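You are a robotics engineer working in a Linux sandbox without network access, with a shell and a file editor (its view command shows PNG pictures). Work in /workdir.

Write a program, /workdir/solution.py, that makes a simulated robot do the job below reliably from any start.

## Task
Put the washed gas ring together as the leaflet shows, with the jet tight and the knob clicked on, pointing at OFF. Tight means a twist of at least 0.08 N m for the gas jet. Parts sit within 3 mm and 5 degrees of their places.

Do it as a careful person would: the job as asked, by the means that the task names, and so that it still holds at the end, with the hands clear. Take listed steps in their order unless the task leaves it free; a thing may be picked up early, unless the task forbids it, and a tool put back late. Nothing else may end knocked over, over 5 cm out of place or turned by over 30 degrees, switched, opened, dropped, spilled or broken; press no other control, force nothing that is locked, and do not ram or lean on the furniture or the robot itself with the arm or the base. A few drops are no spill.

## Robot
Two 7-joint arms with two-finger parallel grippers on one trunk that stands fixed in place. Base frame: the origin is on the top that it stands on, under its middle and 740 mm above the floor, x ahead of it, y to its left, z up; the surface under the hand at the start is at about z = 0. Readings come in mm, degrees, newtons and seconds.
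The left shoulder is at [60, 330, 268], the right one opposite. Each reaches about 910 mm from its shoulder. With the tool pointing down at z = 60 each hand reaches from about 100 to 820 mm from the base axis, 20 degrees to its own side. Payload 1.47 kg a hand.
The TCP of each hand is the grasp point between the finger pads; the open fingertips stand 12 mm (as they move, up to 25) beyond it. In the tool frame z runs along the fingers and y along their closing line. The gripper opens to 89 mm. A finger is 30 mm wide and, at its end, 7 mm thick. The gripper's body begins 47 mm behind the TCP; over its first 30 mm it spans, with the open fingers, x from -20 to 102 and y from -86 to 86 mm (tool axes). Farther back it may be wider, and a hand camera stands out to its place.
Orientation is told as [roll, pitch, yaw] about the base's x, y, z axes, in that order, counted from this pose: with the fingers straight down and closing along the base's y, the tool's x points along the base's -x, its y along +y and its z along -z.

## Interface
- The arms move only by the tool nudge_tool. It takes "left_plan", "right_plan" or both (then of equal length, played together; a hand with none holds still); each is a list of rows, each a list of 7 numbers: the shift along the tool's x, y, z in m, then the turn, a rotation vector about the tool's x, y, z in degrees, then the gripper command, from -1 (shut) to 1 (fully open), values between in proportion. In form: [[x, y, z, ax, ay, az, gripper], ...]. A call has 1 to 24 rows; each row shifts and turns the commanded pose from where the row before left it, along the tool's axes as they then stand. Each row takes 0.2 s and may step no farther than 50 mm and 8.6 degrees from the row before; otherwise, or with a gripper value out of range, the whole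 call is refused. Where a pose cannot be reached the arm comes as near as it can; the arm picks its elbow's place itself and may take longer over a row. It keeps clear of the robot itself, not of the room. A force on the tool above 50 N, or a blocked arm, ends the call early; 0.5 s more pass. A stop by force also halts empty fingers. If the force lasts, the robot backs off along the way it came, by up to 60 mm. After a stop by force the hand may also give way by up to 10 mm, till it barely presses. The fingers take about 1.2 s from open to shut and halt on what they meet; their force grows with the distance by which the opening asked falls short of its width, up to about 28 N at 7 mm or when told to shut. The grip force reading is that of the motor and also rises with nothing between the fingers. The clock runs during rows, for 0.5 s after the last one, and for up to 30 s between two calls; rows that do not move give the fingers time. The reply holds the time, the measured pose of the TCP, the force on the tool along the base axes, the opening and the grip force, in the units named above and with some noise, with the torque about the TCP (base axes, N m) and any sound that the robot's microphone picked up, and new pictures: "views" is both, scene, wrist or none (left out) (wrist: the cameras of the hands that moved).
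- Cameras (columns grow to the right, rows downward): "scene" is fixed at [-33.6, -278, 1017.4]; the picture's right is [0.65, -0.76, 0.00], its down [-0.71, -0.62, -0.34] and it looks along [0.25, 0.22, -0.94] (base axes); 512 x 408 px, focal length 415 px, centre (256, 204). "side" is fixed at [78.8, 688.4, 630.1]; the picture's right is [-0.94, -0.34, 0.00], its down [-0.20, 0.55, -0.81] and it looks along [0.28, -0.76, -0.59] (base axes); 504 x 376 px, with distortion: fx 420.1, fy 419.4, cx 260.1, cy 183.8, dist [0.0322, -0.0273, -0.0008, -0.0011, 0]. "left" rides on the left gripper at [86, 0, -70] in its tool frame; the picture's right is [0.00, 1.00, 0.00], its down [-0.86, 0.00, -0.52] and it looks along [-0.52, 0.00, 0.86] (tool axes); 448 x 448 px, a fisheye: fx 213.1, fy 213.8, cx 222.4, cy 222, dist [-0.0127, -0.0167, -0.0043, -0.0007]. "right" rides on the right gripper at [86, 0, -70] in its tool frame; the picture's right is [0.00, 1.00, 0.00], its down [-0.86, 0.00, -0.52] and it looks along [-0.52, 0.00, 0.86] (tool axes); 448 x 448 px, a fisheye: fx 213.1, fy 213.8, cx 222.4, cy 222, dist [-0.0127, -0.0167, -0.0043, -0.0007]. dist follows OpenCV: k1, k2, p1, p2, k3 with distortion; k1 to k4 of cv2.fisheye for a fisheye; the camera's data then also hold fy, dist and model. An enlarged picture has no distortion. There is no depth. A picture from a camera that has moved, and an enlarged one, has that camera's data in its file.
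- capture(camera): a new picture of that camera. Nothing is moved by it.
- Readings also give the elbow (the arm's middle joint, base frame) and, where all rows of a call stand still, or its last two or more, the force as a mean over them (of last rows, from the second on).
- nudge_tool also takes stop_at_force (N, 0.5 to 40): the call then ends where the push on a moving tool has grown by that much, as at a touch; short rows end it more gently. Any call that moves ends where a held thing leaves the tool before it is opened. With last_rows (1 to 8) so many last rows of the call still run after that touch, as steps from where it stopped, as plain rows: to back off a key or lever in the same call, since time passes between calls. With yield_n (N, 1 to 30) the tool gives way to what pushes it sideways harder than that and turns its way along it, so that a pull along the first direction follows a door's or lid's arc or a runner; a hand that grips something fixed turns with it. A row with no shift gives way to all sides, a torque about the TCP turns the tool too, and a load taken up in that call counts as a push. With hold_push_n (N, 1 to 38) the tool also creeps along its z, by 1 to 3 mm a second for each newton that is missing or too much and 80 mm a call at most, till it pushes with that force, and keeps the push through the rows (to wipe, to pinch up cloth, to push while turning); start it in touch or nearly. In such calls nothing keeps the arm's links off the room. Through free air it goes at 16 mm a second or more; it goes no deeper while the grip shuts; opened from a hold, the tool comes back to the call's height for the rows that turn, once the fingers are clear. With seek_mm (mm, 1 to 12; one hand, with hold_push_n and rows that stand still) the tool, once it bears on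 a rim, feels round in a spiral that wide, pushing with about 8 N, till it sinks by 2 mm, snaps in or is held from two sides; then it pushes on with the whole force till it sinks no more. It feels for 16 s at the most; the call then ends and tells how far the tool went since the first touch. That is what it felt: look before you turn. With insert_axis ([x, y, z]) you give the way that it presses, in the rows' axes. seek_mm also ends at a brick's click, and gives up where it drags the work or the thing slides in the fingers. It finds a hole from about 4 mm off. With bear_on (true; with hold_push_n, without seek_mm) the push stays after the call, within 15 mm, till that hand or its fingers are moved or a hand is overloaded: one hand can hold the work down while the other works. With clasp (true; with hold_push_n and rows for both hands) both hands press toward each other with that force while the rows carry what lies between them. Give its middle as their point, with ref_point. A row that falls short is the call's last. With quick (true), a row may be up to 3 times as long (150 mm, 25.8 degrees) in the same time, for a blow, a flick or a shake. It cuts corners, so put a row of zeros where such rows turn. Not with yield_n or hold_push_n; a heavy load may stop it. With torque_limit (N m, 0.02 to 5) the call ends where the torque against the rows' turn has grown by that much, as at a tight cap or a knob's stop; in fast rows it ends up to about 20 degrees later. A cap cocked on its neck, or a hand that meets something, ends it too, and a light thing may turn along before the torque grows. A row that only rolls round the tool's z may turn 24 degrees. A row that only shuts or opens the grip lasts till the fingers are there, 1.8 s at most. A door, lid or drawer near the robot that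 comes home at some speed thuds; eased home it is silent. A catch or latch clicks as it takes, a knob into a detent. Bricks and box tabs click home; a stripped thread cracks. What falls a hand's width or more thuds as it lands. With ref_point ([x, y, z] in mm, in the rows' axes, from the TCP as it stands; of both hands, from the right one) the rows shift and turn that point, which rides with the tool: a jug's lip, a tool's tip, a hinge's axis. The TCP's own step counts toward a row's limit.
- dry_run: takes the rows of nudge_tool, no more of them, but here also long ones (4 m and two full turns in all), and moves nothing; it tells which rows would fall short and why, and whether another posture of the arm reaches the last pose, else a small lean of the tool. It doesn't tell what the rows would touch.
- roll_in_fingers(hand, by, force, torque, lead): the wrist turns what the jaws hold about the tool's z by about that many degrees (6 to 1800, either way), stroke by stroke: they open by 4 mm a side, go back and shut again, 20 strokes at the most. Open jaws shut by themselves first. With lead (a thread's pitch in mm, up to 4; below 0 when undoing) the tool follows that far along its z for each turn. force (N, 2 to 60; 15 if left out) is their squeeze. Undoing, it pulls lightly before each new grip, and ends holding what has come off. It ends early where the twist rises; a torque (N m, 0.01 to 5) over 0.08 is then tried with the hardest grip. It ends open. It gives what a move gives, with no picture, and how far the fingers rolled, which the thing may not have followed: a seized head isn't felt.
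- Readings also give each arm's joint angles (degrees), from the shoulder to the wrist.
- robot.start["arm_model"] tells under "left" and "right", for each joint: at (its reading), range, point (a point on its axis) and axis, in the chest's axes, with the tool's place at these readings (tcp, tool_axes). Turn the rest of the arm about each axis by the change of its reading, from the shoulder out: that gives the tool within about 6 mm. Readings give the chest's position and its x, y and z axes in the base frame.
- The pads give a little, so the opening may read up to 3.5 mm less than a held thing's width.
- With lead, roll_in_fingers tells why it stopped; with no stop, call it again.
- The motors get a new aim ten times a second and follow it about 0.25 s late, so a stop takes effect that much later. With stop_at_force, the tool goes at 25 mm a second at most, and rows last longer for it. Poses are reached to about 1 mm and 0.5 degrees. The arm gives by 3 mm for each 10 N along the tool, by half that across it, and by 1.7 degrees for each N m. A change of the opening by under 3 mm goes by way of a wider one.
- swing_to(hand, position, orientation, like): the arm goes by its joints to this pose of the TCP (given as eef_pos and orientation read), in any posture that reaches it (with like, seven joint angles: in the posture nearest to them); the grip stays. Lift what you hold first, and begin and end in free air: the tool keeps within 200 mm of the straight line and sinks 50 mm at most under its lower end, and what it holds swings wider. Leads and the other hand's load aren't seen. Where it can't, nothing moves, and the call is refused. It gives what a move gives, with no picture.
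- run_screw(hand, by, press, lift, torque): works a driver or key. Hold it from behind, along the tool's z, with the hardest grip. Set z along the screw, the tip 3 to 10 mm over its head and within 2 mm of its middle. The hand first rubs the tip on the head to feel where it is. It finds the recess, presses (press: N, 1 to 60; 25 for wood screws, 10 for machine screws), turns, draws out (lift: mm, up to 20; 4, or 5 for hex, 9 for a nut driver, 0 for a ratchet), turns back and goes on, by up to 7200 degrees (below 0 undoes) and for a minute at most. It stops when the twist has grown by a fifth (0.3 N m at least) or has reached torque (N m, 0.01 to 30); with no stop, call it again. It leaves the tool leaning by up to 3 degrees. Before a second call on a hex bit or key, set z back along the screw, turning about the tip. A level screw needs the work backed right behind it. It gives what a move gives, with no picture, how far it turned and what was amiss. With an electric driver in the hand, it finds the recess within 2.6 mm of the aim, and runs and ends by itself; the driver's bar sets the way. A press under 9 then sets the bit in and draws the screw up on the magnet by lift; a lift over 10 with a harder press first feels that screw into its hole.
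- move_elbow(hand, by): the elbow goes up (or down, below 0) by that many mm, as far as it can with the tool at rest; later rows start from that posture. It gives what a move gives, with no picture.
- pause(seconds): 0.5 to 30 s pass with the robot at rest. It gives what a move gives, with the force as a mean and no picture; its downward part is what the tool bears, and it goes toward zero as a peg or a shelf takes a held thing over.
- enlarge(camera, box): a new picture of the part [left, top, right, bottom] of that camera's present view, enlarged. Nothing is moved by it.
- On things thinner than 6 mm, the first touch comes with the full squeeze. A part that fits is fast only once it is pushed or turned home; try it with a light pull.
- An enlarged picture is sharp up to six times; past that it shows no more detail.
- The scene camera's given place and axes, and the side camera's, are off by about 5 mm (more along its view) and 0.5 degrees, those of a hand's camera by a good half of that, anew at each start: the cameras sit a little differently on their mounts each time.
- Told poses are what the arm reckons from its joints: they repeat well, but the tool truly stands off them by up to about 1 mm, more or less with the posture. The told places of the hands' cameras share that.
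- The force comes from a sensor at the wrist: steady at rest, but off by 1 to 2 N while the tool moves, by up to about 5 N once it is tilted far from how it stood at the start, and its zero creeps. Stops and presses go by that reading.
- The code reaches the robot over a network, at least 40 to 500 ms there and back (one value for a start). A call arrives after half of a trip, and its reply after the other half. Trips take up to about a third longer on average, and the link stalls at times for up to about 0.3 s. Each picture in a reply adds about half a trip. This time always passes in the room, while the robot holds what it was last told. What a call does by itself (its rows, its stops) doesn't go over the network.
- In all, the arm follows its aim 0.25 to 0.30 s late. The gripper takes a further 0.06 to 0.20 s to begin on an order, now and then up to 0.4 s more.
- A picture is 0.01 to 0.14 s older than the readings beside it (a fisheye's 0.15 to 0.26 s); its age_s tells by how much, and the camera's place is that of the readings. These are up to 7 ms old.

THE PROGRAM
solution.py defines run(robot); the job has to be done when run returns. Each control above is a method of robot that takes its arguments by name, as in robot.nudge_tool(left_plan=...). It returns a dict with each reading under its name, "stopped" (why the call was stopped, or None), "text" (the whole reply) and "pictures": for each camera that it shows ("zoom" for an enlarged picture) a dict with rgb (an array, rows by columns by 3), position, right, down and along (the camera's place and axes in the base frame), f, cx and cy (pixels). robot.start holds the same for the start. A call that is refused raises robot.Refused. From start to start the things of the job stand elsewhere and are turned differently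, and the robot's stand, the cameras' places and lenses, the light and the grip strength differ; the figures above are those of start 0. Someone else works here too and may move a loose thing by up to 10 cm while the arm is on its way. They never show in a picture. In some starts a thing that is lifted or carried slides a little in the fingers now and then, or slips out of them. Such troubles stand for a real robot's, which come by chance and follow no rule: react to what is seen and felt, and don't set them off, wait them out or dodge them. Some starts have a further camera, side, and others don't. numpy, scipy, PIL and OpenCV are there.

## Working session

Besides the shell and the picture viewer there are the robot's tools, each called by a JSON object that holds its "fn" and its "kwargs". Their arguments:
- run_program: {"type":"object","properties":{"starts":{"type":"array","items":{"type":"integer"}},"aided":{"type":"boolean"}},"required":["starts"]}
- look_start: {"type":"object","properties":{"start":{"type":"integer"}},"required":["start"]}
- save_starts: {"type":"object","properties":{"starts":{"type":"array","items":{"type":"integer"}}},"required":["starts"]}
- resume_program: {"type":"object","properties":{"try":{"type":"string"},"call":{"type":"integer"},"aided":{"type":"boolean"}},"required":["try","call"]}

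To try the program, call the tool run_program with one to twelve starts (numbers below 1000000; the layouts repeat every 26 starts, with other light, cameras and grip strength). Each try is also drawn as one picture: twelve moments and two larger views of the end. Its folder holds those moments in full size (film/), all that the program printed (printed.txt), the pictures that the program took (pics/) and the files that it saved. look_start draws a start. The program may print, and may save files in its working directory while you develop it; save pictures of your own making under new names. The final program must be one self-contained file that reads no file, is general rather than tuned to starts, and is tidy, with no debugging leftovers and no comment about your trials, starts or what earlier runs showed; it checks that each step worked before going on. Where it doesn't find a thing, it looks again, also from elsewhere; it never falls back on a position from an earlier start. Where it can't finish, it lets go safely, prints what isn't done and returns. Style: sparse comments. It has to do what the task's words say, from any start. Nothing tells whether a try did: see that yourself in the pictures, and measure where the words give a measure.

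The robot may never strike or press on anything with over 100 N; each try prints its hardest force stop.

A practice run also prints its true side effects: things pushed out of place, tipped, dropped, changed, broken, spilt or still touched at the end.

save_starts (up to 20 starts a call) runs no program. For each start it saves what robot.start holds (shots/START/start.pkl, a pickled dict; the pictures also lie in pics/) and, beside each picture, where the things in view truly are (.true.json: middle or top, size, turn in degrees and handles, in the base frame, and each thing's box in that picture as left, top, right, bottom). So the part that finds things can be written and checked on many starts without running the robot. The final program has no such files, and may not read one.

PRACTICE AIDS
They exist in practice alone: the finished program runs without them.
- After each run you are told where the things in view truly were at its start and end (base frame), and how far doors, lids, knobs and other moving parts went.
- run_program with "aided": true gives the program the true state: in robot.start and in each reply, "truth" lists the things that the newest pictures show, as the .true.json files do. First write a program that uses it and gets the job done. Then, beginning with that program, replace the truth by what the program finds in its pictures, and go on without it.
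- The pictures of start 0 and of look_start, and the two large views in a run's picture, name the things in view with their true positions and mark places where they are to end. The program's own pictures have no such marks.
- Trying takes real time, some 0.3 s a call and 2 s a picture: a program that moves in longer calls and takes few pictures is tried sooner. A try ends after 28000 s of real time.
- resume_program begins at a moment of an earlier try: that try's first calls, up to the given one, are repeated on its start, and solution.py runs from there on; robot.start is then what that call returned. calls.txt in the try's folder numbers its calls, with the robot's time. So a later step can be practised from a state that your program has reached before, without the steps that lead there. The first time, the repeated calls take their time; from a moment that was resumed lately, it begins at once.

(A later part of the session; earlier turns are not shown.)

{"fn": "run_program", "kwargs": {"starts": [1100,1101,1102,1103,1104,1105,1106,1107], "aided": true}}

```text
start 1100: the program ran to its end; ended at 494 s after 280 calls; force stops 0; side effects: none; picture: runs/034_start1100/film.png
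truly, at the start (base frame, mm): spill dish middle [418.0, 73.0, 10.0], turned 86.0 degrees; mixing tube middle [155.0, 45.0, 15.0], turned -143.0 degrees; burner head middle [443.0, -363.0, 12.0], turned -81.0 degrees; flame ring middle [258.0, 46.0, 6.0], turned -77.0 degrees; ring cover middle [304.0, -364.0, 7.0], turned -172.0 degrees; inner crown middle [169.0, -352.0, 8.0], turned 93.0 degrees; flame cap middle [127.0, -208.0, 8.0], turned -7.0 degrees; pot support middle [332.0, -483.0, 47.0], turned -93.0 degrees; pot support middle [378.0, -485.0, 47.0], turned -93.0 degrees; pot support middle [424.0, -488.0, 47.0], turned -93.0 degrees; pot support middle [470.0, -490.0, 47.0], turned -93.0 degrees; gas jet middle [218.0, -41.0, 10.0], turned 95.0 degrees; gas knob middle [220.0, -189.0, 13.0], turned 15.0 degrees; leaflet middle [634.0, -175.0, 133.0], turned -90.0 degrees; blue draining holder middle [401.0, -490.0, 16.0], turned -93.0 degrees; gas ring body middle [402.0, -175.0, 38.0], turned -90.0 degrees
truly, at the end (base frame, mm): spill dish middle [412.0, -174.0, 68.0], turned 39.0 degrees; mixing tube middle [154.0, 50.0, 15.0], turned -141.0 degrees; burner head middle [443.0, -363.0, 12.0], turned -81.0 degrees; flame ring middle [258.0, 46.0, 6.0], turned -77.0 degrees; ring cover middle [304.0, -364.0, 7.0], turned -172.0 degrees; inner crown middle [169.0, -352.0, 8.0], turned 93.0 degrees; flame cap middle [127.0, -208.0, 8.0], turned -7.0 degrees; pot support middle [332.0, -483.0, 47.0], turned -93.0 degrees; pot support middle [378.0, -485.0, 47.0], turned -93.0 degrees; pot support middle [424.0, -488.0, 47.0], turned -93.0 degrees; pot support middle [470.0, -490.0, 47.0], turned -93.0 degrees; gas jet middle [412.0, -175.0, 74.0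], turned -84.0 degrees; gas knob middle [300.0, -175.0, 73.0], turned -90.0 degrees; blue draining holder middle [401.0, -490.0, 16.0], turned -93.0 degrees; blue roasting pan middle [380.0, 565.0, 26.0], turned -90.0 degrees; mill collar middle [313.0, -617.0, 10.0], turned -90.0 degrees
The gas ring is together.

start 1101: the program ran to its end; ended at 994 s after 947 calls; force stops 0; side effects: none; picture: runs/034_start1101/film.png
truly, at the start (base frame, mm): spill dish middle [379.0, 67.0, 10.0], turned -71.0 degrees; mixing tube middle [108.0, -435.0, 15.0], turned 18.0 degrees; burner head middle [468.0, -361.0, 12.0], turned -87.0 degrees; flame ring middle [186.0, 105.0, 6.0], turned -84.0 degrees; ring cover middle [235.0, -362.0, 7.0], turned -84.0 degrees; inner crown middle [353.0, -343.0, 8.0], turned -27.0 degrees; flame cap middle [162.0, -224.0, 8.0], turned 114.0 degrees; pot support middle [380.0, -485.0, 47.0], turned -93.0 degrees; pot support middle [425.0, -488.0, 47.0], turned -93.0 degrees; pot support middle [471.0, -490.0, 47.0], turned -93.0 degrees; pot support middle [517.0, -493.0, 47.0], turned -93.0 degrees; gas jet middle [182.0, -76.0, 10.0], turned -4.0 degrees; gas knob middle [185.0, -12.0, 13.0], turned 67.0 degrees; blue draining holder middle [448.0, -493.0, 16.0], turned -93.0 degrees; leaflet middle [637.0, -164.0, 133.0], turned -89.0 degrees; gas ring body middle [402.0, -175.0, 38.0], turned -90.0 degrees
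truly, at the end (base frame, mm): spill dish middle [413.0, -174.0, 68.0], turned -86.0 degrees; mixing tube middle [108.0, -435.0, 15.0], turned 18.0 degrees; burner head middle [468.0, -361.0, 12.0], turned -87.0 degrees; flame ring middle [186.0, 105.0, 6.0], turned -84.0 degrees; ring cover middle [235.0, -362.0, 7.0], turned -84.0 degrees; inner crown middle [353.0, -343.0, 8.0], turned -27.0 degrees; flame cap middle [162.0, -224.0, 8.0], turned 114.0 degrees; pot support middle [380.0, -485.0, 47.0], turned -93.0 degrees; pot support middle [425.0, -488.0, 47.0], turned -93.0 degrees; pot support middle [471.0, -490.0, 47.0], turned -93.0 degrees; pot support middle [517.0, -493.0, 47.0], turned -93.0 degrees; gas jet middle [412.0, -175.0, 74.0], turned -149.0 degrees; gas knob middle [379.0, 67.0, 13.0], turned 70.0 degrees; clear mill barrel middle [328.0, -703.0, 35.0], turned -90.0 degrees; mill collar middle [313.0, -617.0, 10.0], turned -90.0 degrees; blue roasting pan middle [380.0, 565.0, 26.0], turned -90.0 degrees
FAILED gas knob the arm cannot bring the gas knob to its place
The gas ring is together.

start 1102: the program ran to its end; ended at 432 s after 182 calls; force stops 0; side effects: none; picture: runs/034_start1102/film.png
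truly, at the start (base frame, mm): spill dish middle [441.0, -132.0, 10.0], turned -88.0 degrees; mixing tube middle [109.0, -464.0, 15.0], turned -40.0 degrees; burner head middle [466.0, -553.0, 12.0], turned -93.0 degrees; flame ring middle [283.0, -69.0, 6.0], turned 111.0 degrees; ring cover middle [112.0, -572.0, 7.0], turned 174.0 degrees; inner crown middle [219.0, -380.0, 8.0], turned -75.0 degrees; flame cap middle [221.0, -559.0, 8.0], turned 172.0 degrees; pot support middle [275.0, -665.0, 47.0], turned -92.0 degrees; pot support middle [321.0, -666.0, 47.0], turned -92.0 degrees; pot support middle [367.0, -668.0, 47.0], turned -92.0 degrees; pot support middle [413.0, -669.0, 47.0], turned -92.0 degrees; gas jet middle [158.0, -320.0, 10.0], turned 103.0 degrees; gas knob middle [202.0, -211.0, 13.0], turned -110.0 degrees; foil-wrapped potato middle [343.0, 54.0, 24.0], turned 12.0 degrees; top nut middle [130.0, -837.0, 9.0], turned -90.0 degrees; white mill head middle [218.0, -823.0, 17.0], turned -90.0 degrees
truly, at the end (base frame, mm): spill dish middle [412.0, -375.0, 68.0], turned -118.0 degrees; mixing tube middle [109.0, -464.0, 15.0], turned -40.0 degrees; burner head middle [466.0, -553.0, 12.0], turned -93.0 degrees; flame ring middle [283.0, -69.0, 6.0], turned 111.0 degrees; ring cover middle [112.0, -572.0, 7.0], turned 174.0 degrees; inner crown middle [219.0, -380.0, 8.0], turned -75.0 degrees; flame cap middle [221.0, -559.0, 8.0], turned 172.0 degrees; pot support middle [275.0, -665.0, 47.0], turned -92.0 degrees; pot support middle [321.0, -666.0, 47.0], turned -92.0 degrees; pot support middle [367.0, -668.0, 47.0], turned -92.0 degrees; pot support middle [413.0, -669.0, 47.0], turned -92.0 degrees; gas jet middle [412.0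, -375.0, 74.0], turned 71.0 degrees; gas knob middle [300.0, -375.0, 73.0], turned -90.0 degrees; top nut middle [130.0, -837.0, 9.0], turned -90.0 degrees; white mill head middle [218.0, -823.0, 17.0], turned -90.0 degrees; blue roasting pan middle [380.0, 365.0, 26.0], turned -90.0 degrees
The gas ring is together.

start 1103: the program ran to its end; ended at 572 s after 230 calls; force stops 0; side effects: none; picture: runs/034_start1103/film.png
truly, at the start (base frame, mm): spill dish middle [401.0, 62.0, 10.0], turned -65.0 degrees; mixing tube middle [248.0, -351.0, 15.0], turned 39.0 degrees; burner head middle [433.0, -356.0, 12.0], turned -97.0 degrees; flame ring middle [225.0, 125.0, 6.0], turned 8.0 degrees; ring cover middle [99.0, -462.0, 7.0], turned -91.0 degrees; inner crown middle [153.0, -243.0, 8.0], turned 126.0 degrees; flame cap middle [108.0, -79.0, 8.0], turned 11.0 degrees; pot support middle [364.0, -483.0, 47.0], turned -85.0 degrees; pot support middle [410.0, -479.0, 47.0], turned -85.0 degrees; pot support middle [455.0, -476.0, 47.0], turned -85.0 degrees; pot support middle [501.0, -472.0, 47.0], turned -85.0 degrees; gas jet middle [219.0, -210.0, 10.0], turned 114.0 degrees; gas knob middle [237.0, 5.0, 13.0], turned -63.0 degrees; clear mill barrel middle [328.0, -703.0, 35.0], turned -90.0 degrees; mill spindle middle [188.0, -797.0, 88.0], turned -90.0 degrees; white mill head middle [218.0, -623.0, 17.0], turned -90.0 degrees
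truly, at the end (base frame, mm): spill dish middle [412.0, -174.0, 68.0], turned -110.0 degrees; mixing tube middle [248.0, -351.0, 15.0], turned 39.0 degrees; burner head middle [433.0, -356.0, 12.0], turned -97.0 degrees; flame ring middle [225.0, 125.0, 6.0], turned 8.0 degrees; ring cover middle [99.0, -462.0, 7.0], turned -91.0 degrees; inner crown middle [153.0, -243.0, 8.0], turned 126.0 degrees; flame cap middle [108.0, -79.0, 8.0], turned 11.0 degrees; pot support middle [364.0, -483.0, 47.0], turned -85.0 degrees; pot support middle [410.0, -479.0, 47.0], turned -85.0 degrees; pot support middle [455.0, -476.0, 47.0], turned -85.0 degrees; pot support middle [501.0, -472.0, 47.0], turned -85.0 degrees; gas jet middle [412.0, -175.0, 74.0], turned -131.0 degrees; gas knob middle [300.0, -175.0, 73.0], turned -90.0 degrees; blue roasting pan middle [380.0, 565.0, 26.0], turned -90.0 degrees; salt grinding ring middle [113.0, -717.0, 8.0], turned -90.0 degrees; mill spindle middle [188.0, -797.0, 88.0], turned -90.0 degrees
The gas ring is together.

start 1104: the program ran to its end; ended at 677 s after 283 calls; force stops 0; side effects: mills leaflet was pushed out of place; picture: runs/034_start1104/film.png
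truly, at the start (base frame, mm): spill dish middle [359.0, 269.0, 10.0], turned 102.0 degrees; mixing tube middle [156.0, -218.0, 15.0], turned -123.0 degrees; burner head middle [400.0, -206.0, 12.0], turned -83.0 degrees; flame ring middle [198.0, 211.0, 6.0], turned -100.0 degrees; ring cover middle [257.0, -203.0, 7.0], turned 174.0 degrees; inner crown middle [140.0, 46.0, 8.0], turned -71.0 degrees; flame cap middle [66.0, -179.0, 8.0], turned 94.0 degrees; pot support middle [172.0, -316.0, 47.0], turned -99.0 degrees; pot support middle [218.0, -323.0, 47.0], turned -99.0 degrees; pot support middle [263.0, -331.0, 47.0], turned -99.0 degrees; pot support middle [309.0, -338.0, 47.0], turned -99.0 degrees; gas jet middle [156.0, 112.0, 10.0], turned 41.0 degrees; gas knob middle [28.0, 120.0, 13.0], turned 136.0 degrees; leaflet middle [584.0, -25.0, 133.0], turned -90.0 degrees; gas ring body middle [352.0, -25.0, 38.0], turned -90.0 degrees; blue draining holder middle [240.0, -331.0, 16.0], turned -99.0 degrees
truly, at the end (base frame, mm): spill dish middle [362.0, -27.0, 68.0], turned 103.0 degrees; mixing tube middle [156.0, -218.0, 15.0], turned -123.0 degrees; burner head middle [400.0, -206.0, 12.0], turned -83.0 degrees; flame ring middle [198.0, 211.0, 6.0], turned -100.0 degrees; ring cover middle [257.0, -203.0, 7.0], turned 174.0 degrees; inner crown middle [140.0, 46.0, 8.0], turned -71.0 degrees; flame cap middle [66.0, -179.0, 8.0], turned 94.0 degrees; pot support middle [172.0, -316.0, 47.0], turned -99.0 degrees; pot support middle [218.0, -323.0, 47.0], turned -99.0 degrees; pot support middle [263.0, -331.0, 47.0], turned -99.0 degrees; pot support middle [309.0, -338.0, 47.0], turned -99.0 degrees; gas jet middle [361.0, -26.0, 74.0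], turned 79.0 degrees; gas knob middle [249.0, -28.0, 73.0], turned -89.0 degrees; mill spindle middle [138.0, -647.0, 88.0], turned -90.0 degrees; foil-wrapped potato middle [293.0, 490.0, 24.0], turned 6.0 degrees; blue roasting pan middle [330.0, 715.0, 26.0], turned -90.0 degrees
The gas ring is together.

start 1105: the program ran to its end; ended at 610 s after 243 calls; force stops 0; side effects: none; picture: runs/034_start1105/film.png
truly, at the start (base frame, mm): spill dish middle [424.0, -112.0, 10.0], turned -93.0 degrees; mixing tube middle [96.0, -570.0, 15.0], turned 166.0 degrees; burner head middle [411.0, -555.0, 12.0], turned -86.0 degrees; flame ring middle [253.0, -139.0, 6.0], turned 115.0 degrees; ring cover middle [275.0, -551.0, 7.0], turned -92.0 degrees; inner crown middle [166.0, -406.0, 8.0], turned 56.0 degrees; flame cap middle [194.0, -688.0, 8.0], turned 97.0 degrees; pot support middle [266.0, -676.0, 47.0], turned -95.0 degrees; pot support middle [312.0, -679.0, 47.0], turned -95.0 degrees; pot support middle [358.0, -683.0, 47.0], turned -95.0 degrees; pot support middle [404.0, -687.0, 47.0], turned -95.0 degrees; gas jet middle [188.0, -329.0, 10.0], turned -45.0 degrees; gas knob middle [229.0, -253.0, 13.0], turned 12.0 degrees; foil-wrapped potato middle [343.0, 54.0, 24.0], turned 12.0 degrees; potato rack middle [508.0, 97.0, 28.0], turned -90.0 degrees; foil-wrapped potato middle [343.0, 140.0, 24.0], turned 6.0 degrees
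truly, at the end (base frame, mm): spill dish middle [412.0, -375.0, 68.0], turned -125.0 degrees; mixing tube middle [96.0, -570.0, 15.0], turned 166.0 degrees; burner head middle [411.0, -555.0, 12.0], turned -86.0 degrees; flame ring middle [253.0, -139.0, 6.0], turned 115.0 degrees; ring cover middle [275.0, -551.0, 7.0], turned -92.0 degrees; inner crown middle [166.0, -406.0, 8.0], turned 56.0 degrees; flame cap middle [194.0, -688.0, 8.0], turned 97.0 degrees; pot support middle [266.0, -676.0, 47.0], turned -95.0 degrees; pot support middle [312.0, -679.0, 47.0], turned -95.0 degrees; pot support middle [358.0, -683.0, 47.0], turned -95.0 degrees; pot support middle [404.0, -687.0, 47.0], turned -95.0 degrees; gas jet middle [412.0, -375.0, 74.0], turned -1.0 degrees; gas knob middle [300.0, -375.0, 73.0], turned -90.0 degrees; top nut middle [130.0, -837.0, 9.0], turned -90.0 degrees; white mill head middle [218.0, -823.0, 17.0], turned -90.0 degrees; blue roasting pan middle [380.0, 365.0, 26.0], turned -90.0 degrees
The gas ring is together.

start 1106: the program ran to its end; ended at 544 s after 227 calls; force stops 0; side effects: none; picture: runs/034_start1106/film.png
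truly, at the start (base frame, mm): spill dish middle [391.0, 232.0, 10.0], turned -94.0 degrees; mixing tube middle [160.0, -68.0, 15.0], turned -53.0 degrees; burner head middle [381.0, -208.0, 12.0], turned -85.0 degrees; flame ring middle [215.0, 163.0, 6.0], turned 156.0 degrees; ring cover middle [227.0, -209.0, 7.0], turned -101.0 degrees; inner crown middle [97.0, -22.0, 8.0], turned 98.0 degrees; flame cap middle [47.0, -226.0, 8.0], turned 120.0 degrees; pot support middle [201.0, -337.0, 47.0], turned -87.0 degrees; pot support middle [247.0, -335.0, 47.0], turned -87.0 degrees; pot support middle [293.0, -332.0, 47.0], turned -87.0 degrees; pot support middle [339.0, -330.0, 47.0], turned -87.0 degrees; gas jet middle [53.0, 93.0, 10.0], turned -125.0 degrees; gas knob middle [133.0, 46.0, 13.0], turned 68.0 degrees; gas ring body middle [352.0, -25.0, 38.0], turned -90.0 degrees; leaflet middle [584.0, -25.0, 133.0], turned -90.0 degrees; blue draining holder middle [270.0, -337.0, 16.0], turned -87.0 degrees
truly, at the end (base frame, mm): spill dish middle [362.0, -25.0, 68.0], turned -125.0 degrees; mixing tube middle [160.0, -68.0, 15.0], turned -53.0 degrees; burner head middle [381.0, -208.0, 12.0], turned -85.0 degrees; flame ring middle [215.0, 163.0, 6.0], turned 156.0 degrees; ring cover middle [227.0, -209.0, 7.0], turned -101.0 degrees; inner crown middle [97.0, -22.0, 8.0], turned 98.0 degrees; flame cap middle [47.0, -226.0, 8.0], turned 120.0 degrees; pot support middle [201.0, -337.0, 47.0], turned -87.0 degrees; pot support middle [247.0, -335.0, 47.0], turned -87.0 degrees; pot support middle [293.0, -332.0, 47.0], turned -87.0 degrees; pot support middle [339.0, -330.0, 47.0], turned -87.0 degrees; gas jet middle [362.0, -25.0, 74.0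], turned -121.0 degrees; gas knob middle [250.0, -25.0, 73.0], turned -90.0 degrees; mill spindle middle [138.0, -647.0, 88.0], turned -90.0 degrees; foil-wrapped potato middle [293.0, 490.0, 24.0], turned 6.0 degrees; blue roasting pan middle [330.0, 715.0, 26.0], turned -90.0 degrees
The gas ring is together.

start 1107: the program ran to its end; ended at 486 s after 223 calls; force stops 0; side effects: none; picture: runs/034_start1107/film.png
truly, at the start (base frame, mm): spill dish middle [425.0, 55.0, 10.0], turned -1.0 degrees; mixing tube middle [148.0, 10.0, 15.0], turned 58.0 degrees; burner head middle [438.0, -376.0, 12.0], turned 174.0 degrees; flame ring middle [260.0, 57.0, 6.0], turned 148.0 degrees; ring cover middle [304.0, -368.0, 7.0], turned -83.0 degrees; inner crown middle [198.0, -253.0, 8.0], turned -137.0 degrees; flame cap middle [87.0, -208.0, 8.0], turned 22.0 degrees; pot support middle [256.0, -486.0, 47.0], turned -92.0 degrees; pot support middle [302.0, -488.0, 47.0], turned -92.0 degrees; pot support middle [348.0, -489.0, 47.0], turned -92.0 degrees; pot support middle [394.0, -491.0, 47.0], turned -92.0 degrees; gas jet middle [181.0, -68.0, 10.0], turned 151.0 degrees; gas knob middle [82.0, -84.0, 13.0], turned -140.0 degrees; mill spindle middle [188.0, -797.0, 88.0], turned -90.0 degrees; white mill foot middle [203.0, -710.0, 15.0], turned -90.0 degrees; white mill head middle [218.0, -623.0, 17.0], turned -90.0 degrees
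truly, at the end (base frame, mm): spill dish middle [413.0, -175.0, 68.0], turned -76.0 degrees; mixing tube middle [148.0, 10.0, 15.0], turned 58.0 degrees; burner head middle [438.0, -376.0, 12.0], turned 174.0 degrees; flame ring middle [260.0, 57.0, 6.0], turned 148.0 degrees; ring cover middle [304.0, -368.0, 7.0], turned -83.0 degrees; inner crown middle [198.0, -253.0, 8.0], turned -137.0 degrees; flame cap middle [87.0, -208.0, 8.0], turned 22.0 degrees; pot support middle [256.0, -486.0, 47.0], turned -92.0 degrees; pot support middle [302.0, -488.0, 47.0], turned -92.0 degrees; pot support middle [348.0, -489.0, 47.0], turned -92.0 degrees; pot support middle [394.0, -491.0, 47.0], turned -92.0 degrees; gas jet middle [412.0, -176.0, 74.0], turned 131.0 degrees; gas knob middle [300.0, -176.0, 73.0], turned -89.0 degrees; blue roasting pan middle [380.0, 565.0, 26.0], turned -90.0 degrees; salt grinding ring middle [113.0, -717.0, 8.0], turned -90.0 degrees; mill spindle middle [188.0, -797.0, 88.0], turned -90.0 degrees
The gas ring is together.
```

```bash
cd /workdir; ls; ls runs | tail -12; wc -l src/*
```

```text
__pycache__
a.txt
b.txt
base.py
build.sh
dev.py
ed.py
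ev.sh
layouts.py
lg.py
m.png
m0.png
m1.png
m2.png
m3.png
mont.py
mount0.pkl
pics
r.py
runs
shots
solution.py
src
src_old1
src_old2
src_old3
src_old4
src_old5
start0
t1.py
t2.py
t3.py
t4.py
t5.py
t6.py
t_cal.py
t_cal2.py
t_cr.py
t_det.py
t_drop.py
t_fit.py
t_free.py
t_hold.py
t_load.py
t_load2.py
t_mo.py
t_ov.py
t_pinch.py
t_prof.py
t_rum.py
t_show.py
t_sight.py
t_sight2.py
t_spot.py
t_spot2.py
t_survey.py
t_sv.py
t_v.py
x.py
x_drop.py
z_debug.py
033_start216
033_start223
033_start224
033_start226
034_start1100
034_start1101
034_start1102
034_start1103
034_start1104
034_start1105
034_start1106
034_start1107
  166 src/a_geometry.py
  124 src/b_shapes.py
  338 src/c_vision.py
  267 src/d_arm.py
  714 src/e_job.py
 1609 total
```

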